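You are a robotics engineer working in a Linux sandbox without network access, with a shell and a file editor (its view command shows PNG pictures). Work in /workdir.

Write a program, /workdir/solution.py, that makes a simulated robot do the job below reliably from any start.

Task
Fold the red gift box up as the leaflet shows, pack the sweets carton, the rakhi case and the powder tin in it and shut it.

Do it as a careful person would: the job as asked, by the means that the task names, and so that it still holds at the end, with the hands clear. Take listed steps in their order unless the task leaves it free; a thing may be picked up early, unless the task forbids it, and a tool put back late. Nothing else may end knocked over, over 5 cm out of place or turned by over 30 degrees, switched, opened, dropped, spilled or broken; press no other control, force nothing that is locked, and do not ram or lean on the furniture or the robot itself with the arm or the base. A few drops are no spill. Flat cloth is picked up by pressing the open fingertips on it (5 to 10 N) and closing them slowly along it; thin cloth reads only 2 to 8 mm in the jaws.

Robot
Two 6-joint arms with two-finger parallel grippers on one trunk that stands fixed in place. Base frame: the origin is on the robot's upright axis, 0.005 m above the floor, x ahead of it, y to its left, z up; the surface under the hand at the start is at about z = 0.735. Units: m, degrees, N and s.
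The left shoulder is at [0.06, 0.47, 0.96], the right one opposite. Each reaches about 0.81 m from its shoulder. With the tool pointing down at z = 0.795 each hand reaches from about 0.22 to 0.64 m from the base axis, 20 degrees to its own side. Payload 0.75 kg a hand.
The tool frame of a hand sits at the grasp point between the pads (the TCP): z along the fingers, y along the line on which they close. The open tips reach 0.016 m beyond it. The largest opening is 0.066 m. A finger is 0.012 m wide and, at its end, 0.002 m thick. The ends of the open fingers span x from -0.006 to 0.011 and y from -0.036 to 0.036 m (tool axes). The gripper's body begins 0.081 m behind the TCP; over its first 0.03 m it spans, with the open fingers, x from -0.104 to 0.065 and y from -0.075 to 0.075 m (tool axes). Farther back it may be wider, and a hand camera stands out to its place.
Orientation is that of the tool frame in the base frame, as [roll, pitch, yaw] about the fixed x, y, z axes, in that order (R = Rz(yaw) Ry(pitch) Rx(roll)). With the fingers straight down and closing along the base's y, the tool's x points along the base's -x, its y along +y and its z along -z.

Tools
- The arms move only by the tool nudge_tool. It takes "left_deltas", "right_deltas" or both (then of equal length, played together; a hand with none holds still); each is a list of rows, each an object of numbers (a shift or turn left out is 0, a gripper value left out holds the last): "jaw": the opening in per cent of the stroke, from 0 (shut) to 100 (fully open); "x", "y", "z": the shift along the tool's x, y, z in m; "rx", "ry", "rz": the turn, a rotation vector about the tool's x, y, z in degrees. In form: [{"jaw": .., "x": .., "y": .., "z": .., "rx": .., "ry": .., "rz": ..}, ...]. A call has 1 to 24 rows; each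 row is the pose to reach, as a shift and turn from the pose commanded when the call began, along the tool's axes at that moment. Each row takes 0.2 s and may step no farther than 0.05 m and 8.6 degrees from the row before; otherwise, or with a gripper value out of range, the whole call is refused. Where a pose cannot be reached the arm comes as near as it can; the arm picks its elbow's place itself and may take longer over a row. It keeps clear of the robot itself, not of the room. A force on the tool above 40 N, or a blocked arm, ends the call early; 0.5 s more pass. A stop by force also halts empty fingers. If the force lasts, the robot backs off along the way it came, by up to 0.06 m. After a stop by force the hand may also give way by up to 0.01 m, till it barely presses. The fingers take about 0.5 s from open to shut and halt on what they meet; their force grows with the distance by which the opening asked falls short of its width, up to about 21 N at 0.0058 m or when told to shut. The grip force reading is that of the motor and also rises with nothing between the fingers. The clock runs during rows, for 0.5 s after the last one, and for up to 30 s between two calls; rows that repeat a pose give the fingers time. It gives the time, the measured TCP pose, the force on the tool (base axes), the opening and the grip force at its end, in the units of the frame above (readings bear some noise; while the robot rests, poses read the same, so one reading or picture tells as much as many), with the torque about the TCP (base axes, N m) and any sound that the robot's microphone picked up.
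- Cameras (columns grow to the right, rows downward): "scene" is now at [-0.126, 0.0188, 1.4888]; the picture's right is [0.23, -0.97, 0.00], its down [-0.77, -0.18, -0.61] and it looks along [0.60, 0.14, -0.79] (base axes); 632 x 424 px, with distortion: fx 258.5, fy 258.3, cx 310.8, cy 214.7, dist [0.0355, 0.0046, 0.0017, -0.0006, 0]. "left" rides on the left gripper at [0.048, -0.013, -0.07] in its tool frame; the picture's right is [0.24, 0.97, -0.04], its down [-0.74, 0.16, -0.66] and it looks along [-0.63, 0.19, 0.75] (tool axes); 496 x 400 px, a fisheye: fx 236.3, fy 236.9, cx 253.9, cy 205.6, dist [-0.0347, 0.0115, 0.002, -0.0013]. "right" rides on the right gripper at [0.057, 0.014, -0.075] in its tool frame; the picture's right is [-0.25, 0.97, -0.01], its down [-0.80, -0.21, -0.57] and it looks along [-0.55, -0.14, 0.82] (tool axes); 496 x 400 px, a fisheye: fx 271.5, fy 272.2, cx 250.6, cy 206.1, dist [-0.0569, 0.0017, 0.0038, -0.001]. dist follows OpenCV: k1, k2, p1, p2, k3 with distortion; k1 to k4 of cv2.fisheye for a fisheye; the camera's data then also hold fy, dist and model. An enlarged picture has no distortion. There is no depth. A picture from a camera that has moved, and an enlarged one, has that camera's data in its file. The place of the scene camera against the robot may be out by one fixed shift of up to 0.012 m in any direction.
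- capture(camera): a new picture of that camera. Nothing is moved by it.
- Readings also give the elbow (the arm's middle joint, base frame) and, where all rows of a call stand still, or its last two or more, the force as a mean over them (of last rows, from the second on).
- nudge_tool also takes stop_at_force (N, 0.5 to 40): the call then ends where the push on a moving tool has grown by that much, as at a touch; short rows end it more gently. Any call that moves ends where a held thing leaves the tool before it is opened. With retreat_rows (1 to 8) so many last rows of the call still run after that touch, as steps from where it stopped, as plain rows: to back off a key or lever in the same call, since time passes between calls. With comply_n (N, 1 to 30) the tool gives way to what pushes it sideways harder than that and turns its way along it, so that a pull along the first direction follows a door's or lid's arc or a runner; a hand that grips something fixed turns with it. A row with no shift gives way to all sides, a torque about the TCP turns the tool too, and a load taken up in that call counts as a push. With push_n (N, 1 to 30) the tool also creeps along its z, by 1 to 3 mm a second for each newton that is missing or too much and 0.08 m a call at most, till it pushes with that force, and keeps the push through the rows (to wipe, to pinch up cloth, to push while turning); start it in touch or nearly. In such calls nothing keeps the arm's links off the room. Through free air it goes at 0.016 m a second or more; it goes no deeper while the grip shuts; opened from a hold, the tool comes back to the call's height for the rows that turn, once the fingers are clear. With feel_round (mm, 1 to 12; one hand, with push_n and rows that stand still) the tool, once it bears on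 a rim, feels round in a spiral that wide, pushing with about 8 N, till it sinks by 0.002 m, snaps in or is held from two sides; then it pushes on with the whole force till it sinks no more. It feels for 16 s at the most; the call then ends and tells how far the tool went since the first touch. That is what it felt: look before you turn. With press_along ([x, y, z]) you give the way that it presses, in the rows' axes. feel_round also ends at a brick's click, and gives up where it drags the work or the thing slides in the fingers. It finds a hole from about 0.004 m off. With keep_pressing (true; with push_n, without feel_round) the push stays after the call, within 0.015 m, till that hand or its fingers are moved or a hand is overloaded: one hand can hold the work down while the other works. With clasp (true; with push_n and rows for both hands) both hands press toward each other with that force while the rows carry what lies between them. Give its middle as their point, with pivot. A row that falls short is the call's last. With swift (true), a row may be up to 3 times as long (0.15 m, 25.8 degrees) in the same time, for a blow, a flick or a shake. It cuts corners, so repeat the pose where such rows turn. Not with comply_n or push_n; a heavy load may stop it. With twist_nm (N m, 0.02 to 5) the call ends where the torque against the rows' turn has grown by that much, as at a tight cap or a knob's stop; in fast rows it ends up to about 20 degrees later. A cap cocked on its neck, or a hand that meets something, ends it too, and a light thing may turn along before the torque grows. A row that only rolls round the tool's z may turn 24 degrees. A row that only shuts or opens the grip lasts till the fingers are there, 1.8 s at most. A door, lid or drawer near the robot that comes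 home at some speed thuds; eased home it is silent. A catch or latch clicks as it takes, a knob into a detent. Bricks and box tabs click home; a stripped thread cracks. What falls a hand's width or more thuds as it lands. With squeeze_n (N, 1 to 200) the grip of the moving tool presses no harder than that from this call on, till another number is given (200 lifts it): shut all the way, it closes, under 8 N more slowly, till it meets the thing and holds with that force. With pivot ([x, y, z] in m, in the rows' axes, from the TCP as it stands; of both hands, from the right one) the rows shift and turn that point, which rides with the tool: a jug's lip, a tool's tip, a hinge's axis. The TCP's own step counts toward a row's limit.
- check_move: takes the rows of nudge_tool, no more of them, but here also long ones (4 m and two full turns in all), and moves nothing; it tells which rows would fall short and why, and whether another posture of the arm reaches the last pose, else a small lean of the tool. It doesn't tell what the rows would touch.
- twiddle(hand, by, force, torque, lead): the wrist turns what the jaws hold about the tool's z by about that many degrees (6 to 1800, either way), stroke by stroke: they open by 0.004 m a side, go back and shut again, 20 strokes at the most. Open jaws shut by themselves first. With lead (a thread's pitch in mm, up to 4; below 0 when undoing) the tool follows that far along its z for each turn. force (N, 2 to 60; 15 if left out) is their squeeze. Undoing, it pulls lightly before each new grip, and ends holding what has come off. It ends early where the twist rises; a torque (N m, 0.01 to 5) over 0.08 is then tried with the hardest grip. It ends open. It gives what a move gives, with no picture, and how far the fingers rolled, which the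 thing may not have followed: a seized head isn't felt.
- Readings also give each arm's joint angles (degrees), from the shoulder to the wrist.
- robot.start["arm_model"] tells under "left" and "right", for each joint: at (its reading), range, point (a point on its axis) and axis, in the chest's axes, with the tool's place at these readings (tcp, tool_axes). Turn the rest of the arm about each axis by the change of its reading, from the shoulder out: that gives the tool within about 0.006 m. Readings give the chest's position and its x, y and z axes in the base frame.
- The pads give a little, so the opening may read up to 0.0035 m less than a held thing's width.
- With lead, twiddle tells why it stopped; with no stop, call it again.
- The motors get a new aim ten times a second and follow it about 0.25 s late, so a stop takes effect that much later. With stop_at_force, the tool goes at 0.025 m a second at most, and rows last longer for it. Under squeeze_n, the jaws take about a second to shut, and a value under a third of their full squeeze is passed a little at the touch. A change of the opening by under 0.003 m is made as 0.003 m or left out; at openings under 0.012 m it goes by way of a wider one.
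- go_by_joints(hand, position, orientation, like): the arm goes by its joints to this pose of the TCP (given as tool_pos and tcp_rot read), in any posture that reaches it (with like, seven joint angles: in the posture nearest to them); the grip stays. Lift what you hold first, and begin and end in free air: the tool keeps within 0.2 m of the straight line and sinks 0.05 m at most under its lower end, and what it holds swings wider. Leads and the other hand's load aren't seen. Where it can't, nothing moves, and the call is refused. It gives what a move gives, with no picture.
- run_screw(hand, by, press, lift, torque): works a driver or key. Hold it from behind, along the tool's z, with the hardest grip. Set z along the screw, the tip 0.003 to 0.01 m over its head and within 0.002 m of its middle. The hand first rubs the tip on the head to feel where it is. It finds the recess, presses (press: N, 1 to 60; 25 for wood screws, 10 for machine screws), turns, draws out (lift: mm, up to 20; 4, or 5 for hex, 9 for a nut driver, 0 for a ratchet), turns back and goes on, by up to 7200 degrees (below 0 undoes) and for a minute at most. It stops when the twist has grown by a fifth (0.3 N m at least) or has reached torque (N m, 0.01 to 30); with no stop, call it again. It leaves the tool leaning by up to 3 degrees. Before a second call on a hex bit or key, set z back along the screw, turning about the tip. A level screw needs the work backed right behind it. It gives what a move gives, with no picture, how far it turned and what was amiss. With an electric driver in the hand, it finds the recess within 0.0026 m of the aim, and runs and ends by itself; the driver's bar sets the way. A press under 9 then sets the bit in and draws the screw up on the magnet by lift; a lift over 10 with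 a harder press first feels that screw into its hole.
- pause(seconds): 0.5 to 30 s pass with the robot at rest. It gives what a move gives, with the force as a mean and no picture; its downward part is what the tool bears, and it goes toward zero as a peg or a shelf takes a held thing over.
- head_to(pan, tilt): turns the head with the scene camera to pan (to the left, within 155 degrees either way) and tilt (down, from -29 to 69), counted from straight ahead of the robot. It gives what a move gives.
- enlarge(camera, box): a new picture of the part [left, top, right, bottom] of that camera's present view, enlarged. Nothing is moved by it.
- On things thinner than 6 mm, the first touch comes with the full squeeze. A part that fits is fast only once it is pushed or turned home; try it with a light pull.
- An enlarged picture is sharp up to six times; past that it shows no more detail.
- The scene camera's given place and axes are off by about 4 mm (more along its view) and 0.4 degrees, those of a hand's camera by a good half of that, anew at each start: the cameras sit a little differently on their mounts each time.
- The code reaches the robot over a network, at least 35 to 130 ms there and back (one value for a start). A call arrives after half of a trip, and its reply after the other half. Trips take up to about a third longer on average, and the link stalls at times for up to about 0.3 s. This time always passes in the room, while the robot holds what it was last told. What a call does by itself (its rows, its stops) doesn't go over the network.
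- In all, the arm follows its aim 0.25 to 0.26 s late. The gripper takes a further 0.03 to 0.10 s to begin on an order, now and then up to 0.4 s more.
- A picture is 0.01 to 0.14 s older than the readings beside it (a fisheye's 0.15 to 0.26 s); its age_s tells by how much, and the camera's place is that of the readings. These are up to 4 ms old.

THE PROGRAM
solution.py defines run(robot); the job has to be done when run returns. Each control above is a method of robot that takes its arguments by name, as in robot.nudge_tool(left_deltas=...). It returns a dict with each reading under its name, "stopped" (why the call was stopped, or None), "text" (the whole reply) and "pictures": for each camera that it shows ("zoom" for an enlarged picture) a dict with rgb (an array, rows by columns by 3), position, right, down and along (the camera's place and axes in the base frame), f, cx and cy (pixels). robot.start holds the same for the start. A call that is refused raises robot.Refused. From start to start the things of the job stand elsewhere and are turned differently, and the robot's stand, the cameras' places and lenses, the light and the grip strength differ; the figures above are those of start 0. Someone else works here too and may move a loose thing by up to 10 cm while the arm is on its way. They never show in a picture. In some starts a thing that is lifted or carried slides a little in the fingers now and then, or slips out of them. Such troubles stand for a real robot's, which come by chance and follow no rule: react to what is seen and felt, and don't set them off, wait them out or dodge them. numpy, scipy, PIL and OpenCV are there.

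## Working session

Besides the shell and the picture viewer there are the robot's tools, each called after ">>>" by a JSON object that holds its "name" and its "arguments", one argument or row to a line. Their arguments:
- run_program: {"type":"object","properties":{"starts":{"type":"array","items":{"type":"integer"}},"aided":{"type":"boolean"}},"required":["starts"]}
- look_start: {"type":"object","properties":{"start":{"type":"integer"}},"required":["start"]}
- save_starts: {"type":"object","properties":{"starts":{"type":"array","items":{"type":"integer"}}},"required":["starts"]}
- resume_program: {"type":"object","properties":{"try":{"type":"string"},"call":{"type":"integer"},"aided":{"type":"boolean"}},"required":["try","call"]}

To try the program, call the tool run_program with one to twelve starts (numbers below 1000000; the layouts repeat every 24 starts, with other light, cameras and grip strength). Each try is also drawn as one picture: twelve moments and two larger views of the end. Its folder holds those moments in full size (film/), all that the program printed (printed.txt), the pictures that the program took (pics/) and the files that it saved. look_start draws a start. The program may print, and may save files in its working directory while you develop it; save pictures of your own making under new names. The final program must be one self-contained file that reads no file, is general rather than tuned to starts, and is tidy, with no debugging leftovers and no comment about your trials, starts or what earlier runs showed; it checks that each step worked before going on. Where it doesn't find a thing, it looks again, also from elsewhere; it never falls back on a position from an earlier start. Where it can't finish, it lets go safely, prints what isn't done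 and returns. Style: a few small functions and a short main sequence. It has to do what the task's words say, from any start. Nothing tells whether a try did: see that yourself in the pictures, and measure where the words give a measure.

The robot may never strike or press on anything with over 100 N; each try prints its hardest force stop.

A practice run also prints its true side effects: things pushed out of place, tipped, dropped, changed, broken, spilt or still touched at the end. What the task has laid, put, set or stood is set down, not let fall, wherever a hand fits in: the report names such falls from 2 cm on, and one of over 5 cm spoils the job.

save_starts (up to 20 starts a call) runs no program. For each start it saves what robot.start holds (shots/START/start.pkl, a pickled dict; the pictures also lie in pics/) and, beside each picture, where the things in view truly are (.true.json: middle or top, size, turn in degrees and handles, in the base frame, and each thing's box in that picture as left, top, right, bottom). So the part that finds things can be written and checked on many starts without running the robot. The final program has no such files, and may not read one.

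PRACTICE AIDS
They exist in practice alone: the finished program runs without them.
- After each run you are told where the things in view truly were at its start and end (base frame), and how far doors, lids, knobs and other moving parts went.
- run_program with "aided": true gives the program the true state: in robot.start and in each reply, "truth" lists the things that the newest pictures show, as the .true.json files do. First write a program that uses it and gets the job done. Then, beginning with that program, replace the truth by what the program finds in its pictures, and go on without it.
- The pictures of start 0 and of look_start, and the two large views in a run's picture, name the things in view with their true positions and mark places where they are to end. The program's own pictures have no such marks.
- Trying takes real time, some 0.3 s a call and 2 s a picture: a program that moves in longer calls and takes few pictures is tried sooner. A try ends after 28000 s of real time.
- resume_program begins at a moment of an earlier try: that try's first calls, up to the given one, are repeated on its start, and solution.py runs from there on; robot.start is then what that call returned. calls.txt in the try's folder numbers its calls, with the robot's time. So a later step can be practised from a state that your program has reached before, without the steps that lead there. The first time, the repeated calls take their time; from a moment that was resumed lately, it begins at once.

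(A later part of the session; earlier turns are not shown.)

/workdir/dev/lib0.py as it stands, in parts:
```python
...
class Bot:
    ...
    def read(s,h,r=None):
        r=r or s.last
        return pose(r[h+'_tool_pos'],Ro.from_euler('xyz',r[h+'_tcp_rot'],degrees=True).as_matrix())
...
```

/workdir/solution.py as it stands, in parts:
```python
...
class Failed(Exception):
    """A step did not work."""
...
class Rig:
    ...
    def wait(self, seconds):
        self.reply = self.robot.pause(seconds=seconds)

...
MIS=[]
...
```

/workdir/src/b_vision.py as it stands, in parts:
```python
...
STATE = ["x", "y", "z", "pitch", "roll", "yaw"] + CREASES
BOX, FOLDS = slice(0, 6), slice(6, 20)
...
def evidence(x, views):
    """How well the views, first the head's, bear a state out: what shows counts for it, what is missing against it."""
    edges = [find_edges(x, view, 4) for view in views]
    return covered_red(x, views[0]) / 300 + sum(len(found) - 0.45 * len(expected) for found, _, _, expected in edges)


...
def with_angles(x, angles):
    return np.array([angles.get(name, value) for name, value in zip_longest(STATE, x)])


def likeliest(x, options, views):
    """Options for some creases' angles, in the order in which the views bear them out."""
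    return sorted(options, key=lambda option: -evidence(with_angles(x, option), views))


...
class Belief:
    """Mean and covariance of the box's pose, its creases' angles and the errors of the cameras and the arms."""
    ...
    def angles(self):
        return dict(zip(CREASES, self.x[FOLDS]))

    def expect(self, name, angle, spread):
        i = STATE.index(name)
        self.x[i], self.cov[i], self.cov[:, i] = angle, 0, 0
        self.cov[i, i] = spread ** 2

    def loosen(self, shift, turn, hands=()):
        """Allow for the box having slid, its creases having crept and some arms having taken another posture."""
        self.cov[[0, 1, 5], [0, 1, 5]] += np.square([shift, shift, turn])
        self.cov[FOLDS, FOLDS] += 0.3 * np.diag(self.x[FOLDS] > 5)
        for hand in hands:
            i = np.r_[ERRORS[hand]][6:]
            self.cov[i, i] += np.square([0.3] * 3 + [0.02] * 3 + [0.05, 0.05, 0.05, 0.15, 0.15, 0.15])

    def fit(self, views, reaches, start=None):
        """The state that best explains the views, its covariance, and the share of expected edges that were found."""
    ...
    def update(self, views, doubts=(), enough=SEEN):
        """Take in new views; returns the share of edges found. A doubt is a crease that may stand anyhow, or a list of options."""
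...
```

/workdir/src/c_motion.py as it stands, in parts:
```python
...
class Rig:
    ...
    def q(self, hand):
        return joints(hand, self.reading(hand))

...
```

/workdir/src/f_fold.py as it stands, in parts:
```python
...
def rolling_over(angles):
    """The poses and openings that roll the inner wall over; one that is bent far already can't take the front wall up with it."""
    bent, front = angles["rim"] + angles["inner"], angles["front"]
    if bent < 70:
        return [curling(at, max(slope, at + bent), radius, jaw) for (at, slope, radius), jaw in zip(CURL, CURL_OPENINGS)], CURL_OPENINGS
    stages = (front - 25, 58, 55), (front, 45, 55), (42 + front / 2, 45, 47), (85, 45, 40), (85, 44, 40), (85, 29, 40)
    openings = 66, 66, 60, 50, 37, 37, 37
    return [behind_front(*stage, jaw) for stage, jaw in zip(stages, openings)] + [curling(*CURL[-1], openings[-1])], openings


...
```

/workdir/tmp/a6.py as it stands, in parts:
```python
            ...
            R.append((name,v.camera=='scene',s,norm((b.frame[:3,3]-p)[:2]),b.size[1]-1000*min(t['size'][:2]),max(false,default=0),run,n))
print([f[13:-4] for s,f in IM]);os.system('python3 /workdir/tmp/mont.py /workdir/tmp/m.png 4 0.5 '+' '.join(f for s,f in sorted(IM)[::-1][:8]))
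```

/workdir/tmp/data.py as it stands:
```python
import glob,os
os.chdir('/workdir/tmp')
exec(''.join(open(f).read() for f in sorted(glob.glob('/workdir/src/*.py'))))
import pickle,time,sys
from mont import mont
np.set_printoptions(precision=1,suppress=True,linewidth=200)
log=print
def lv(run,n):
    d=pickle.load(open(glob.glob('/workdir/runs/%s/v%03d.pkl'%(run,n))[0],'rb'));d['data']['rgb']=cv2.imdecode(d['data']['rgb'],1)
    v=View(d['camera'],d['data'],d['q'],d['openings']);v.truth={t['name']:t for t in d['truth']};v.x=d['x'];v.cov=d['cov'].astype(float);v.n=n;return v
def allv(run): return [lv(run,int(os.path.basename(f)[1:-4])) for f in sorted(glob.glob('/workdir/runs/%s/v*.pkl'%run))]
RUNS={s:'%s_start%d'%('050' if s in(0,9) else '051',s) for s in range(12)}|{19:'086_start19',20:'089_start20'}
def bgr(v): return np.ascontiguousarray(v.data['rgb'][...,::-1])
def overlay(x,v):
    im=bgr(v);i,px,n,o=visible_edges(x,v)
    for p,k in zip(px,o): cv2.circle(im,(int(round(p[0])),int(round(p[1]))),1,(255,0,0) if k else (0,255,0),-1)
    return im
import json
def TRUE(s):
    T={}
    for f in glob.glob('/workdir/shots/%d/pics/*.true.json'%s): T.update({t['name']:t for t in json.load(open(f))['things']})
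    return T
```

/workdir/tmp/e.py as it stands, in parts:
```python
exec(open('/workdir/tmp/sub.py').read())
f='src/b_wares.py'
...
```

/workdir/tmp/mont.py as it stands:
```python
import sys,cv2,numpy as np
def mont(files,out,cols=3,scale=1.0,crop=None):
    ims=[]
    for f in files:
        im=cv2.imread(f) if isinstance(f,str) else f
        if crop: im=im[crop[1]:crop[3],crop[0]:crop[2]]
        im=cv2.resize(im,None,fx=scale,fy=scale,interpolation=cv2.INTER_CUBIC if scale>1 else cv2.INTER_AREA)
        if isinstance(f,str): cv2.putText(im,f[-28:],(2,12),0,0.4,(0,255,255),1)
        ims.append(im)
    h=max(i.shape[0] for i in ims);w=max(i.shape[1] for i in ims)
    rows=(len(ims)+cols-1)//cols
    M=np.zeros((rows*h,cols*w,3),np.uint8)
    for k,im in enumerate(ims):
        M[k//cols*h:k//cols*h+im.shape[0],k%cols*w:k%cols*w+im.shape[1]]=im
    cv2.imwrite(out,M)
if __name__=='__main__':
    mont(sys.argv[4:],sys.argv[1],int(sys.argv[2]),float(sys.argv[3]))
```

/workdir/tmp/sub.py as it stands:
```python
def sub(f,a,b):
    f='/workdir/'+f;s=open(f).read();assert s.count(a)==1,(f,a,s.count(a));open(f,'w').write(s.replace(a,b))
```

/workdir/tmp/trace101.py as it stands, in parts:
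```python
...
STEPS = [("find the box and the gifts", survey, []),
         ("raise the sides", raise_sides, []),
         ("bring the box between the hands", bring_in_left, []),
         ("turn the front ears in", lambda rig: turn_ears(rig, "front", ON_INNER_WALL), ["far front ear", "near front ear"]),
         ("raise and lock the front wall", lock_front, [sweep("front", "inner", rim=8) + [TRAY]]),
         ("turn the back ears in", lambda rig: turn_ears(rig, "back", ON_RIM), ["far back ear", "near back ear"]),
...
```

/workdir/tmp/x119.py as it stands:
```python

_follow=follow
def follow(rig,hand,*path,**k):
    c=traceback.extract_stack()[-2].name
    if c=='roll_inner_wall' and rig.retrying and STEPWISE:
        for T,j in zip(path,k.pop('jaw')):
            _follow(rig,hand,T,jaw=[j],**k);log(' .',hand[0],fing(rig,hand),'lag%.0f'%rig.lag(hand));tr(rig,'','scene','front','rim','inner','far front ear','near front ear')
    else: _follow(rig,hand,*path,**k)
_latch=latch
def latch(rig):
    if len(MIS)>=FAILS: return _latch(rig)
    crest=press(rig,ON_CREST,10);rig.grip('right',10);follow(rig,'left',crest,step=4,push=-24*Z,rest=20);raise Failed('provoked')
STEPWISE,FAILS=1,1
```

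```bash
cd /workdir; sed -n '/^def visible_edges/,$p' src/b_vision.py; cat tmp/rec.py | head -30
```

```text
def visible_edges(x, view):
    """Edge points that should show: number, pixel, outward normal, and whether no card lies behind them."""
    points, axes, frames = edges_in_space(x)
    camera = camera_pose(x, view)
    eye, back = camera[:3, 3], inv(camera)
    rays, depth = unit(points - eye), norm(points - eye, axis=1)
    along, face = np.einsum("nij,nj->ni", axes, EDGE_ALONG), axes[:, :, 2]
    out = unit(np.cross(along, rays)) * np.sign((rays * face).sum(1))[:, None]
    aside = out * (1.2 + 2.5 * depth / view.data["f"])[:, None]
    behind_depth, behind = cast(frames, eye, unit(points + aside - eye))
    faces = np.array([T[:3, 2] for T in frames.values()])
    distinct = (behind < 0) | (abs((faces[behind] * face).sum(1)) < 0.85) & (behind_depth > depth - 15)
    index = np.flatnonzero(distinct & (cast(frames, eye, rays)[0] > depth - 4) & unhidden(x, view, points))
    points = (points + face * CARD / 2 * np.sign((out * face).sum(1))[:, None])[index]
    pixels = view.pixels(apply(back, points))
    normal = unit(view.pixels(apply(back, points + 0.1 * along[index])) - pixels)[:, ::-1] * [1, -1]
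    normal *= np.sign(((view.pixels(apply(back, points + 0.1 * out[index])) - pixels) * normal).sum(1))[:, None]
    inside = ((pixels > 3) & (pixels < np.array(view.rgb.shape[1::-1]) - 4)).all(1)
    return index[inside], pixels[inside], normal[inside], behind[index][inside] < 0


def edge_strength(view, pixels, normal, outline, reach):
    """How much each place along the normals looks like an edge of the card; 1 is just enough."""
    steps = np.arange(-reach - 3, reach + 3.01, 0.5)
    rgb = view.colours(pixels[:, None] + normal[:, None] * steps[:, None])
    red, light = redness(rgb), np.log(rgb.sum(2) + 30)
    against_table = (red[:, 4:-8] - red[:, 8:-4]) / 0.05
    against_card = abs(light[:, 4:-8] - light[:, 8:-4]) / 0.06 * (red[:, 12:] > view.red)
    strength = np.where(outline[:, None], against_table, against_card)
    return steps[6:-6], strength * (red[:, 3:-9] > view.red) * (rgb[:, 12:].max(2) > 25)


def find_edges(x, view, reach):
    """Edge points found within reach pixels of their expected place: number, normal and distance."""
    index, pixels, normal, outline = visible_edges(x, view)
    if not len(index):
        return index, normal, np.zeros(0), index
    steps, strength = edge_strength(view, pixels, normal, outline, reach)
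    peak = (strength[:, 1:-1] >= strength[:, :-2]) & (strength[:, 1:-1] >= strength[:, 2:]) & (strength[:, 1:-1] > 1)
    k = (peak * np.minimum(strength, 3 + 0.1 * strength)[:, 1:-1] / (1 + (steps[1:-1] / reach) ** 2)).argmax(1) + 1
    a, b, c = (strength[np.arange(len(k)), k + i] for i in (-1, 0, 1))
    found = peak.any(1)
    return index[found], normal[found], (steps[k] + 0.25 * (a - c) / np.minimum(a - 2 * b + c, -1e-6))[found], index


def covered_red(x, view):
    """By how many pixels the red ones in the box's silhouette outnumber the others, but for those as dark as the robot."""
    back, mask = inv(camera_pose(x, view)), np.zeros(view.votes.shape, np.uint8)
    for name, T in panel_frames(back @ box_pose(x), dict(zip(CREASES, x[FOLDS]))).items():
        cv2.fillConvexPoly(mask, np.int32(view.pixels(apply(T, PANELS[name][1])).round()), 1)
    return view.votes[mask > 0].sum()


def evidence(x, views):
    """How well the views, first the head's, bear a state out: what shows counts for it, what is missing against it."""
    edges = [find_edges(x, view, 4) for view in views]
    return covered_red(x, views[0]) / 300 + sum(len(found) - 0.45 * len(expected) for found, _, _, expected in edges)


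def sweep(*names, **fixed):
    """All the ways in which some creases may stand."""
    return [dict(zip(names, angles), **fixed) for angles in product(range(90, -4, -3 * len(names))[::-1], repeat=len(names))]


def with_angles(x, angles):
    return np.array([angles.get(name, value) for name, value in zip_longest(STATE, x)])


def likeliest(x, options, views):
    """Options for some creases' angles, in the order in which the views bear them out."""
    return sorted(options, key=lambda option: -evidence(with_angles(x, option), views))


def locate(x, view, turns, reach):
    """The state with the box moved and turned to where its silhouette best covers red."""
    eye, half, cell = camera_pose(x, view)[:3, 3], 380, 4
    steps = np.arange(-half - reach, half + reach, cell)
    red = np.clip(redness(colours_at(x, view, x[:3] + grid(steps, steps))), 0.1, 0.4)
    matches = []
    for turn in turns:
        mask = np.zeros((2 * half // cell,) * 2, np.float32)
        for name, T in panel_frames(box_pose(x) @ pose(R=rot(Z * turn)), dict(zip(CREASES, x[FOLDS]))).items():
            rays = apply(T, PANELS[name][1]) - eye
            shadow = eye + rays * (x[2] - eye[2]) / rays[:, 2:] - x[:3]
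            cv2.fillConvexPoly(mask, np.round((shadow[:, 1::-1] + half) / cell).astype(np.int32), 1)
        band = cv2.dilate(mask, np.ones((11, 11))) - mask
        _, score, _, (j, i) = cv2.minMaxLoc(cv2.matchTemplate(red, mask / mask.sum() - band / band.sum(), cv2.TM_CCORR))
        matches.append((score, i * cell - reach, j * cell - reach, turn))
    moved = x.copy()
    moved[[0, 1, 5]] += max(matches)[1:]
    return moved


class Belief:
    """Mean and covariance of the box's pose, its creases' angles and the errors of the cameras and the arms."""

    def __init__(self):
        arm = [2, 2, 2, 0.25, 0.25, 0.25, 3, 3, 3, 0.4, 0.4, 0.4, 0.5, 0.6, 0.6, 3, 2.5, 3]
        self.x = np.r_[450, 0, 735, np.zeros(59)]
        self.cov = np.diag(np.square([30, 30, 10, 0.01, 0.01, 5] + [0.01] * 14 + [7, 7, 8, 0.4, 0.4, 0.4] + arm + arm))

    @property
    def box(self):
        return pose(self.x[:3], rot(Z * self.x[5]))

    @property
    def frames(self):
        return panel_frames(box_pose(self.x), self.angles)

    @property
    def angles(self):
        return dict(zip(CREASES, self.x[FOLDS]))

    def expect(self, name, angle, spread):
        i = STATE.index(name)
        self.x[i], self.cov[i], self.cov[:, i] = angle, 0, 0
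        self.cov[i, i] = spread ** 2

    def loosen(self, shift, turn, hands=()):
        """Allow for the box having slid, its creases having crept and some arms having taken another posture."""
        self.cov[[0, 1, 5], [0, 1, 5]] += np.square([shift, shift, turn])
        self.cov[FOLDS, FOLDS] += 0.3 * np.diag(self.x[FOLDS] > 5)
        for hand in hands:
            i = np.r_[ERRORS[hand]][6:]
            self.cov[i, i] += np.square([0.3] * 3 + [0.02] * 3 + [0.05, 0.05, 0.05, 0.15, 0.15, 0.15])

    def fit(self, views, reaches, start=None):
        """The state that best explains the views, its covariance, and the share of expected edges that were found."""
        x = (self.x if start is None else start).copy()
        prior, free = inv(self.cov), np.diag(self.cov) > 0.011 ** 2
        motions = [edge_motion(x, view, free) for view in views]
        for reach in reaches:
            found = [find_edges(x, view, reach) for view in views]
            J = np.concatenate([np.einsum("nk,nkp->np", f[1], motion[f[0]]) for f, motion in zip(found, motions)])
            miss, step = np.concatenate([f[2] for f in found]), np.zeros(len(x))
            for scale in np.maximum(0.5, reach * np.array([0.6, 0.4, 0.25, 0.15, 0.15])):
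                weight = 1 / (1 + ((miss - J @ step) / scale) ** 2) ** 2 / (3 * scale) ** 2
                information = prior + J.T @ (J * weight[:, None])
                step = np.linalg.solve(information, prior @ (self.x - x) + J.T @ (weight * miss))
            x += step
            if abs(step).max() > 3:
                motions = [edge_motion(x, view, free) for view in views]
        return x, inv(information), (abs(miss - J @ step) < 1.2).sum() / (sum(len(f[3]) for f in found) + 5)

    def update(self, views, doubts=(), enough=SEEN):
        """Take in new views; returns the share of edges found. A doubt is a crease that may stand anyhow, or a list of options."""
        prior, start = self, self.fit(views[:1], (30, 15, 8, 4))[0]
        x, cov, share = self.fit(views, (24, 16, 10, 5, 3, 2), start)
        for doubt in doubts:
            options = likeliest(x, sweep(doubt) if doubt in CREASES else doubt, views)
            for option in options[:1 + len(options) // 64]:
                if abs(with_angles(x, option) - x).max() > 4:
                    guess = deepcopy(prior)
                    for name, angle in option.items():
                        guess.expect(name, angle, 8)
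                    fitted = guess.fit(views, (16, 10, 5, 3, 2), with_angles(x, option))
                    if evidence(fitted[0], views) > evidence(x, views) + 3:
                        prior, (x, cov, share) = guess, fitted
        if share > enough:
            self.x, self.cov = x, cov
        return share


exec(open('/workdir/tmp/data.py').read())
TN={'front wall':'front','wall top':'rim','inner wall':'inner','back wall':'back','lid':'lid','lid flap':'flap'}
for run,n,k in [('073_start7',573,8),('080_start7',572,8),('080_start7',667,8),('080_start7',680,8),('073_start6',281,4),('073_start6',310,4),('073_start5',481,4),('073_start5',534,4),('073_start6',365,4)]:
    try: v=lv(run,n)
    except IndexError: print('no',run,n);continue
    b=Belief();b.x=v.x.copy();b.cov=v.cov.copy();t=time.time()
    for name,a in b.angles.items(): b.expect(name,a,.1+abs(a)/20)
    b.loosen(10,5);s=b.update([v],STEPS[k][2][:1],0)
    print(run,n,'%.2f %.1fs'%(s,time.time()-t),b.x[[0,1,5]],b.x[FOLDS].round())
```

```bash
cd /workdir && cat > tmp/t4.py <<'E'
exec(open('/workdir/tmp/data.py').read())
v=lv('119_start487',406);b=Belief();b.x=v.x.copy();b.cov=v.cov.copy();b.loosen(10,5)
print(b.x[[0,1,5]],b.x[FOLDS].round());ims=[overlay(b.x,v)]
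x=b.fit([v],(30,15,8,4))[0];print(x[[0,1,5]]);x,_,s=b.fit([v],(24,16,10,5,3,2),x);print(x[[0,1,5]],s,evidence(x,[v]));ims.append(overlay(x,v))
for o in likeliest(x,STEPS[4][2][0],[v])[:6]:
    g=deepcopy(b)
    for n,a in o.items(): g.expect(n,a,8)
    f=g.fit([v],(16,10,5,3,2),with_angles(x,o));print(o,round(evidence(with_angles(x,o),[v])),f[0][[0,1,5]],[round(f[0][STATE.index(k)]) for k in('front','rim','inner')],f[2],round(evidence(f[0],[v])))
t=with_angles(x,dict(front=52,rim=41,inner=71));t[[0,1,5]]=379.2,-243.8,-8.1;print('true',evidence(t,[v]));ims.append(overlay(t,v))
b.update([v],STEPS[4][2][:1]);ims.append(overlay(b.x,v));mont(ims,'/workdir/tmp/m.png',2)
E
python3 tmp/t4.py
```

```text
[ 380.2 -251.6   -8. ] [89. 90. 90.  0.  0.  0. 90. 90. -1.  0. 90. 90. -0.  0.]
[ 377.1 -258.3   -8.1]
[ 376.9 -259.3   -7.9] 0.4510344827586207 368.12333333333333
{'front': 36, 'inner': 90, 'rim': 8} 416 [ 377.2 -257.7   -8.3] [34, 9, 91] 0.5237430167597765 390
{'front': 30, 'inner': 90, 'rim': 8} 397 [ 376.8 -260.1   -8.2] [30, 8, 90] 0.5087956698240866 386
{'front': 30, 'inner': 84, 'rim': 8} 393 [ 376.8 -260.    -8.2] [31, 8, 85] 0.5067567567567568 384
{'front': 30, 'inner': 78, 'rim': 8} 392 [ 376.7 -260.9   -8.1] [29, 7, 77] 0.5225718194254446 389
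{'front': 30, 'inner': 48, 'rim': 8} 391 [ 376.7 -261.    -8.1] [29, 8, 48] 0.5350404312668463 397
{'front': 30, 'inner': 66, 'rim': 8} 390 [ 376.7 -260.8   -8.1] [29, 7, 65] 0.5107238605898123 389
true 555.46
```

View /workdir/tmp/m.png

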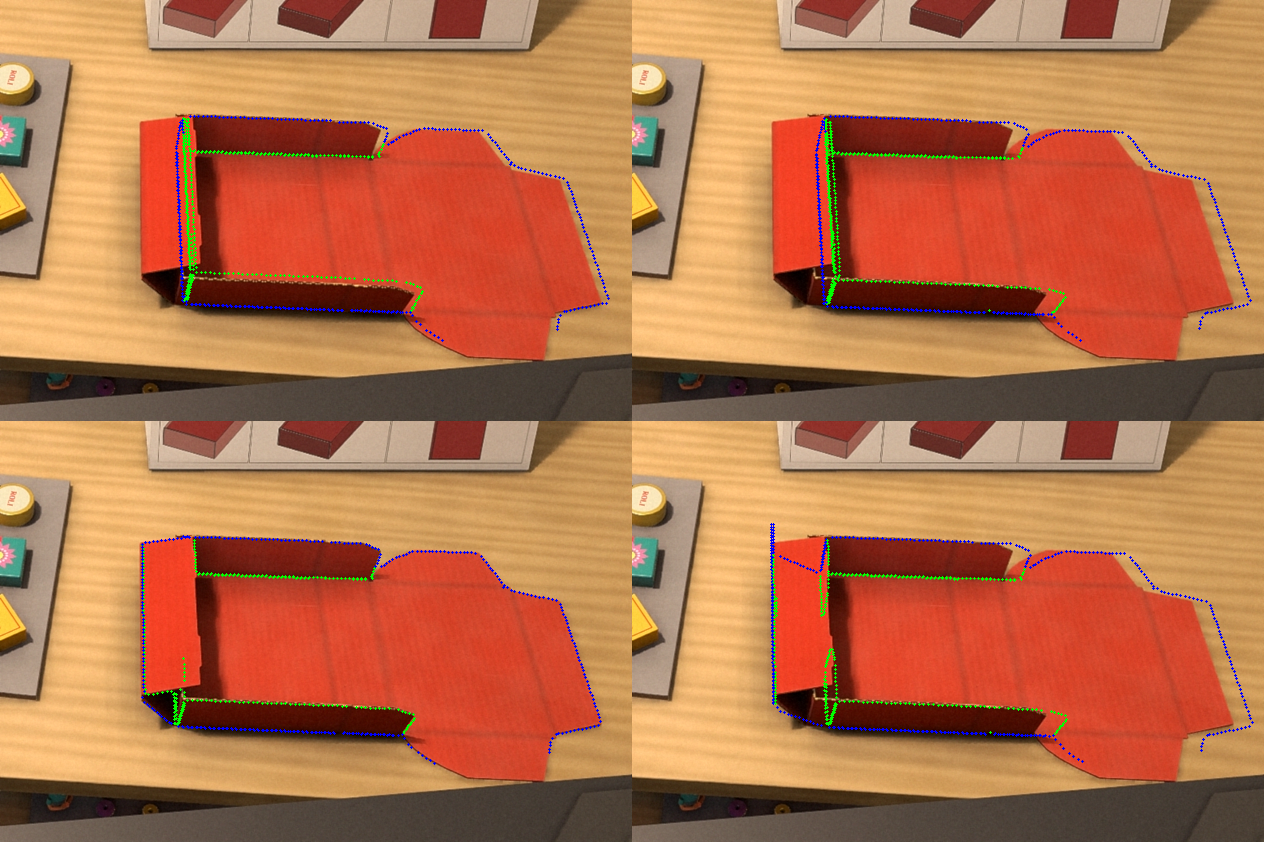

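```bash
cd /workdir && cat > tmp/rec2.py <<'E'
exec(open('/workdir/tmp/data.py').read())
import re
TN={'front wall':'front','wall top':'rim','inner wall':'inner','back wall':'back','lid':'lid','lid flap':'flap'}
cases=[]
for f in sorted(glob.glob('/workdir/runs/*/log.txt')):
    r=f.split('/')[-2]
    if int(r[:3])<73: continue
    for m in re.finditer(r"MISHAP[^\n]*\['(lock_front|shut|crease_lid)'.*?look (\d+)",open(f).read(),re.S): cases.append((r,int(m[2]),4 if m[1]=='lock_front' else 8))
def one(c):
    run,n,k=c
    try: v=lv(run,n)
    except IndexError: return ''
    if v.camera!='scene': return ''
    b=Belief();b.x=v.x.copy();b.cov=v.cov.copy();t=time.time()
    for name,a in b.angles.items(): b.expect(name,a,.1+abs(a)/20)
    b.loosen(10,5);s=b.update([v],STEPS[k][2][:1],0);T={}
    for j in range(n+5,n-1,-1):
        with suppress(IndexError): T.update({TN[q[13:]]:w['now'] for q,w in lv(run,j).truth.items() if q[13:] in TN})
    return '%s %d %.2f ev%.0f %.1fs %s %s\n'%(run,n,s,evidence(b.x,[v]),time.time()-t,b.x[[0,1,5]],' '.join('%.0f/%s'%(b.angles[a],T.get(a,'?')) for a in (('front','rim','inner') if k==4 else ('back','lid','flap'))))
from multiprocessing import Pool
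print(''.join(Pool(4).map(one,cases)))
E
python3 tmp/rec2.py; python3 - <<'E'
exec(open('/workdir/tmp/sub.py').read())
sub('src/b_vision.py','''            for option in options[:1 + len(options) // 64]:
''','''            for option, start in product(options[:1 + len(options) // 64], (x, self.x)):
''')
sub('src/b_vision.py','''(16, 10, 5, 3, 2), with_angles(x, option))''','''(16, 10, 5, 3, 2), with_angles(start, option))''')
sub('src/h_main.py','rim=8','rim=16')
E
python3 tmp/rec2.py
```

```text
073_start5 481 0.82 ev575 8.3s [ 480.3 -226.2   29.3] 52/52.3 2/1.5 42/43.0
073_start5 534 0.52 ev330 9.7s [ 519.5 -249.    37.6] 23/52.7 2/10.9 33/80.3
073_start6 281 0.77 ev540 8.5s [ 387.6 -252.2   -5.3] 54/54.7 8/1.5 31/37.2
073_start6 310 0.79 ev547 9.6s [ 387.1 -287.1   -2.4] 54/54.8 4/1.5 39/41.5
073_start7 573 0.76 ev642 17.6s [ 332.2 -269.8   -2.7] 39/39.5 20/18.1 62/60.1
073_start7 582 0.16 ev-35 16.5s [ 406.7 -490.9   38.4] 84/39.5 85/18.1 0/60.1
073_start9 343 0.41 ev34 8.3s [ 400.5 -106.2  -21.4] 18/? 9/? 37/?
080_start7 572 0.82 ev656 17.7s [ 331.3 -266.9   -2.4] 39/39.3 19/18.2 62/60.1
080_start7 667 0.68 ev582 20.2s [ 326.6 -264.5   -4.3] 52/48.6 42/49.1 -16/-34.2
081_start1 394 0.84 ev679 9.8s [ 386.9 -210.3   -9.4] 51/51.3 7/9.0 57/55.3
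081_start1 419 0.79 ev648 7.6s [ 380.  -214.1   -7.1] 46/44.3 6/21.1 69/55.3
081_start7 322 0.74 ev545 10.7s [ 369.2 -281.1   -6. ] 51/51.1 4/2.1 45/47.0
081_start7 360 0.63 ev556 10.2s [ 362.  -278.3   -6.5] 51/51.2 7/2.1 24/56.9
081_start9 349 0.54 ev486 10.1s [ 367.6 -277.3   -6.6] 57/51.2 6/11.6 52/38.2
082_start10 408 0.66 ev683 19.9s [ 329.2 -275.2   11.2] 0/-0.0 0/-0.0 0/1.0
082_start10 656 0.77 ev750 20.8s [ 346.5 -265.1    3.3] 36/37.0 19/17.9 72/70.3
082_start8 282 0.64 ev595 8.9s [ 386.6 -193.5  -16.6] -0/-2.6 -0/0.8 -0/?
082_start8 307 0.59 ev598 13.2s [ 385.5 -195.9  -18.1] 90/-4.3 8/1.6 1/?
083_start11 404 0.88 ev585 9.5s [ 397.2 -230.4   -7. ] 88/89.5 90/86.4 90/92.7
092_start32 619 0.78 ev641 18.1s [ 313.3 -276.6   12.5] 33/35.3 10/7.2 63/60.9
101_start488 684 0.65 ev431 18.3s [ 348.4 -271.7   -4.7] 87/87.6 95/91.2 89/88.5
104_start500 606 0.85 ev548 14.9s [ 407.3 -159.8  -17.8] 41/44.2 43/40.0 62/61.6
112_start488 459 0.72 ev671 16.5s [ 308.  -269.1    8.7] 4/-1.9 17/24.4 5/6.7
112_start488 506 0.69 ev691 8.8s [ 314.7 -266.5   11.5] 2/-2.0 19/21.7 4/29.3
119_start487 406 0.52 ev394 7.2s [ 376.7 -260.9   -8.1] 29/51.9 8/40.7 48/71.0

073_start5 481 0.82 ev575 11.1s [ 480.3 -226.2   29.3] 51/52.3 10/1.5 36/43.0
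073_start5 534 0.51 ev326 11.4s [ 520.2 -250.    37.7] 20/52.7 13/10.9 24/80.3
073_start6 281 0.77 ev541 11.4s [ 387.5 -252.2   -5.3] 53/54.7 16/1.5 24/37.2
073_start6 310 0.71 ev545 12.4s [ 387.  -286.8   -2.3] 53/54.8 21/1.5 4/41.5
073_start7 573 0.76 ev644 22.2s [ 332.2 -269.8   -2.7] 39/39.5 20/18.1 62/60.1
073_start7 582 0.15 ev-46 19.1s [ 406.3 -490.7   38.6] 84/39.5 84/18.1 0/60.1
073_start9 343 0.40 ev28 11.0s [ 400.6 -106.   -21.5] 13/? 16/? 36/?
080_start7 572 0.81 ev651 22.7s [ 331.2 -266.9   -2.4] 40/39.3 18/18.2 62/60.1
080_start7 667 0.69 ev585 24.4s [ 326.6 -264.5   -4.4] 52/48.6 43/49.1 -16/-34.2
081_start1 394 0.83 ev676 8.5s [ 386.9 -210.3   -9.4] 51/51.3 15/9.0 50/55.3
081_start1 419 0.79 ev647 10.6s [ 380.  -214.1   -7.1] 45/44.3 14/21.1 62/55.3
081_start7 322 0.74 ev546 13.3s [ 369.2 -281.    -6. ] 50/51.1 15/2.1 35/47.0
081_start7 360 0.76 ev549 12.3s [ 361.9 -278.3   -6.4] 50/51.2 14/2.1 46/56.9
081_start9 349 0.69 ev595 10.0s [ 366.8 -282.6   -6.6] 51/51.2 16/11.6 34/38.2
082_start10 408 0.72 ev694 21.2s [ 329.1 -275.    11.2] 1/-0.0 -1/-0.0 0/1.0
082_start10 656 0.77 ev748 21.3s [ 346.4 -265.1    3.3] 36/37.0 19/17.9 72/70.3
082_start8 282 0.64 ev595 11.4s [ 386.6 -193.5  -16.6] -0/-2.6 -0/0.8 -0/?
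082_start8 307 0.61 ev591 9.8s [ 385.5 -196.   -18.2] 0/-4.3 -0/1.6 -0/?
083_start11 404 0.88 ev585 9.9s [ 397.2 -230.4   -7. ] 88/89.5 90/86.4 90/92.7
092_start32 619 0.78 ev641 21.2s [ 313.3 -276.6   12.5] 33/35.3 10/7.2 63/60.9
101_start488 684 0.65 ev431 21.0s [ 348.4 -271.7   -4.7] 87/87.6 95/91.2 89/88.5
104_start500 606 0.87 ev571 20.1s [ 407.3 -159.9  -17.8] 42/44.2 43/40.0 62/61.6
112_start488 459 0.72 ev671 24.1s [ 308.  -269.1    8.7] 4/-1.9 17/24.4 5/6.7
112_start488 506 0.69 ev691 8.3s [ 314.7 -266.5   11.5] 2/-2.0 19/21.7 4/29.3
119_start487 406 0.85 ev589 9.2s [ 379.2 -243.8   -8.1] 52/51.9 19/40.7 92/71.0
```

```bash
cd /workdir && python3 - <<'E'
exec(open('/workdir/tmp/sub.py').read())
sub('src/b_vision.py','''        prior, start = self, self.fit(views[:1], (30, 15, 8, 4))[0]
        x, cov, share = self.fit(views, (24, 16, 10, 5, 3, 2), start)''','''        prior, rough = self, self.fit(views[:1], (30, 15, 8, 4))[0]
        x, cov, share = self.fit(views, (24, 16, 10, 5, 3, 2), rough)''')
E
./rs 101_start487 366 4 4 3; cat tmp/x119.py >> solution.py; cat >> solution.py <<'E'
FAILS=0
_pinch=pinch_inner_wall
def pinch_inner_wall(rig):
    if not MIS: rig.wait(8);raise Failed('provoked')
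    _pinch(rig)
E
```

```text
(no output)
```

>>> {"name": "resume_program", "arguments": {
  "try": "101_start487",
  "call": 366,
  "aided": true
}}

```text
start 487: the program ran to its end; ended at 783 s after 94 calls; force stops 0; side effects: none; picture: runs/120_start487/film.png
truly, at the start (base frame, m): red gift box middle [0.375, -0.298, 0.74], turned -165.0 degrees; sweets carton middle [0.41, 0.031, 0.757], turned -66.0 degrees; red gift box inside top [0.375, -0.299, 0.741], turned -165.0 degrees; rakhi case middle [0.503, -0.005, 0.757], turned 169.0 degrees; powder tin middle [0.579, -0.024, 0.758], turned 164.0 degrees; red gift box back wall middle [0.401, -0.395, 0.74], turned to -0.0 degrees (shut 90.0, open 0.0); small project board middle [0.498, 0.011, 0.743], turned 78.0 degrees; red gift box left side middle [0.488, -0.267, 0.74], turned to -0.0 degrees (shut 90.0, open 0.0); red gift box left back ear middle [0.514, -0.364, 0.74], turned to 0.0 degrees (shut 90.0, open 0.0); red gift box inner wall middle [0.333, -0.146, 0.74], turned to -0.0 degrees (shut 90.0, open 0.0); red gift box wall top middle [0.341, -0.173, 0.74], turned to -0.0 degrees (shut 90.0, open 0.0); red gift box front wall middle [0.348, -0.201, 0.74], turned to -0.0 degrees (shut 90.0, open 0.0); red gift box lid middle [0.427, -0.489, 0.74], turned to 0.0 degrees (shut 90.0, open 0.0); red gift box right side middle [0.262, -0.329, 0.74], turned to 0.0 degrees (shut 90.0, open 0.0); red gift box right back ear middle [0.288, -0.425, 0.74], turned to 0.0 degrees (shut 90.0, open 0.0); red gift box left front ear middle [0.461, -0.169, 0.74], turned to -0.0 degrees (shut 90.0, open 0.0)
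truly, at the end (base frame, m): red gift box middle [0.379, -0.242, 0.74], turned 170.0 degrees; sweets carton middle [0.41, 0.031, 0.757], turned -66.0 degrees; red gift box inside top [0.379, -0.243, 0.741], turned 170.0 degrees; rakhi case middle [0.503, -0.005, 0.757], turned 169.0 degrees; powder tin middle [0.579, -0.024, 0.758], turned 164.0 degrees; red gift box lid flap middle [0.327, -0.528, 0.74], turned to 0.0 degrees (shut 90.0, open 0.0); red gift box right lid wing middle [0.237, -0.421, 0.74], turned to 0.2 degrees (shut 90.0, open 0.0); red gift box lid middle [0.344, -0.437, 0.74], turned to 0.0 degrees (shut 90.0, open 0.0); red gift box left lid wing middle [0.449, -0.459, 0.741], turned to 1.3 degrees (shut 90.0, open 0.0); red gift box right back ear middle [0.271, -0.324, 0.766], turned to -0.2 degrees (shut 90.0, open 0.0); red gift box back wall middle [0.361, -0.341, 0.74], turned to -0.0 degrees (shut 90.0, open 0.0); red gift box left back ear middle [0.451, -0.357, 0.766], turned to 0.1 degrees (shut 90.0, open 0.0)
truly, parts that move: red gift box back wall turns from 90 (shut) to 0 (open) degrees: -0 at the start, -2.6 to 0.2 on the way, -0 at the end; red gift box left side turns from 90 (shut) to 0 (open) degrees: -0 at the start, -0 to 89.4 on the way, 89.4 at the end; red gift box left back ear turns from 90 (shut) to 0 (open) degrees: 0 at the start, 0 to 0.1 on the way, 0.1 at the end; red gift box inner wall turns from 90 (shut) to 0 (open) degrees: -0 at the start, -0 to 127 on the way, 88.1 at the end; red gift box wall top turns from 90 (shut) to 0 (open) degrees: -0 at the start, -0 to 93 on the way, 91.1 at the end; red gift box front wall turns from 90 (shut) to 0 (open) degrees: -0 at the start, -0 to 90.8 on the way, 89.5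 at the end; red gift box lid turns from 90 (shut) to 0 (open) degrees: 0 at the start, 0 to 0 on the way, 0 at the end; red gift box right side turns from 90 (shut) to 0 (open) degrees: 0 at the start, 0 to 89.4 on the way, 89.4 at the end
```

```bash
cd /workdir && cut -c1-170 runs/120_start487/log.txt | grep -v "^ \. l"
```

```text
   look 369 0.77 [ 386.2 -254.3   -7.8] (394, -251, 740, -8, 0) front 36/36.2 inner 18/14.4 far side 87/85.1 far front ear 86/? near side 83/81.1 near front ear 85/85.0
 wait [-35.4 -40.    1.2] [ -35.3 -105.7    1.3] w65.7 F0.1 [ 1  2 23]
   373 peak {'inner': 82} (394, -251, 740, -8, 0)
MISHAP provoked ['lock_front', 'pinch_inner_wall']
== saved 373 mishap t=657
   look 382 0.87 [ 382.7 -270.9   -5.2] (390, -267, 740, -5, 0) front 49/? rim 23/? inner 27/? far front ear 82/? near side 80/81.6
   look 385 0.86 [ 382.7 -270.9   -5.2] (390, -267, 740, -5, 0) rim 14/1.5 inner 35/47.2
 slide [ 379.  -258.6] -8
   look 389 0.85 [ 382.7 -270.9   -5.2] (390, -267, 740, -5, 0) rim 14/1.5 inner 35/47.2
 grip slide r 0 [90.6 -1.  23.5] [89.8 -1.  23.6] w0.8 F33.1 [-4 -1  5]
   look 396 0.8 [ 378.6 -258.3   -7.9] (386, -255, 740, -8, 0) rim 14/1.5 inner 35/47.1
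   look 399 0.81 [ 378.4 -258.3   -8. ] (386, -255, 740, -8, 0) inner 35/47.1
   look 408 0.8 [ 378.8 -257.9   -7.9] (387, -254, 740, -8, 0) rim 10/1.5 inner 39/47.1
   410  {'front': 51, 'rim': 2, 'inner': 47, 'near front ear': 85} (387, -254, 740, -8, 0)
   412  {'front': 51, 'rim': 2, 'inner': 47, 'near front ear': 85} (387, -254, 740, -8, 0)
   414  {'front': 51, 'rim': 2, 'inner': 47, 'near front ear': 85} (387, -254, 740, -8, 0)
   416  {'front': 66, 'rim': 2, 'inner': 48, 'far front ear': 86, 'near front ear': 85} (387, -254, 740, -8, 0)
   418  {'front': 75, 'rim': 2, 'inner': 53, 'far front ear': 87, 'near front ear': 87} (387, -254, 740, -8, 0)
   420  {'front': 79, 'rim': 6, 'inner': 69, 'far front ear': 88, 'near front ear': 88} (387, -254, 740, -8, 0)
   422  {'front': 78, 'rim': 9, 'inner': 85, 'far front ear': 88, 'near front ear': 87} (387, -254, 740, -8, 0)
   424  {'front': 80, 'rim': 9, 'inner': 86, 'far front ear': 88, 'near front ear': 88} (387, -254, 740, -8, 0)
   426  {'front': 79, 'rim': 9, 'inner': 88, 'far front ear': 88, 'near front ear': 88} (387, -254, 740, -8, 0)
   look 429 0.76 [ 379.3 -258.    -8. ] (386, -254, 740, -8, 0) front 79/78.8 inner 94/93.4 far front ear 82/87.9
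 grip pinch_inner_wall r 0 [63.1 83.8 26.6] [63.1 79.  26.6] w4.8 F31.3 [0 0 4]
 grip pinch_inner_wall r 0 [63.1 83.8 26.6] [63.1 79.  26.6] w4.8 F30.6 [0 0 4]
   look 441 0.79 [ 378.4 -248.5   -8.3] (385, -245, 740, -8, 0) front 89/90.5 rim 90/53.4 inner 90/126.1 far side 90/88.3 far front ear 90/90.0 near side 89/88.2 near fro
 grip latch r 7 [64.7 74.7 24.9] [64.7 67.1 24.9] w7.6 F1.5 [4 2 3]
   447  {'front': 90, 'rim': 60, 'inner': 118} (384, -245, 742, -9, 1)
  !! 448 heard: click, click
 grip lock_front r 26 [62.8 84.4 24.6] [62.8 58.6 24.6] w25.8 F0.0 [-3 -3  2]
   452  {'front': 90, 'rim': 91, 'inner': 88} (379, -242, 740, -10, 0)
   look 455 0.78 [ 372.5 -245.8  -10.7] (379, -242, 740, -10, 0) 
== saved 455 next step 5 t=776
   460 end {'back': 0, 'lid': 0, 'flap': 0, 'far back ear': 0, 'far wing': 1, 'near back ear': 0, 'near wing': 0} (379, -242, 740, -10, 0)
```

```bash
cd /workdir && python3 - <<'E'
exec(open('/workdir/tmp/sub.py').read())
sub('src/f_fold.py','if bent < 70:','if bent < 62:')
sub('src/f_fold.py','(front - 25, 58, 55)','(front - 12, 68, 55)')
E
./fin; cp solution.py old/final_121.py; wc -l solution.py; python3 -c "import ast;ast.parse(open('solution.py').read())"; python3 -m pyflakes solution.py 2>&1 | head
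```

```text
 1844 11682 89705 solution.py
1844 solution.py
python3.13: No module named pyflakes
```

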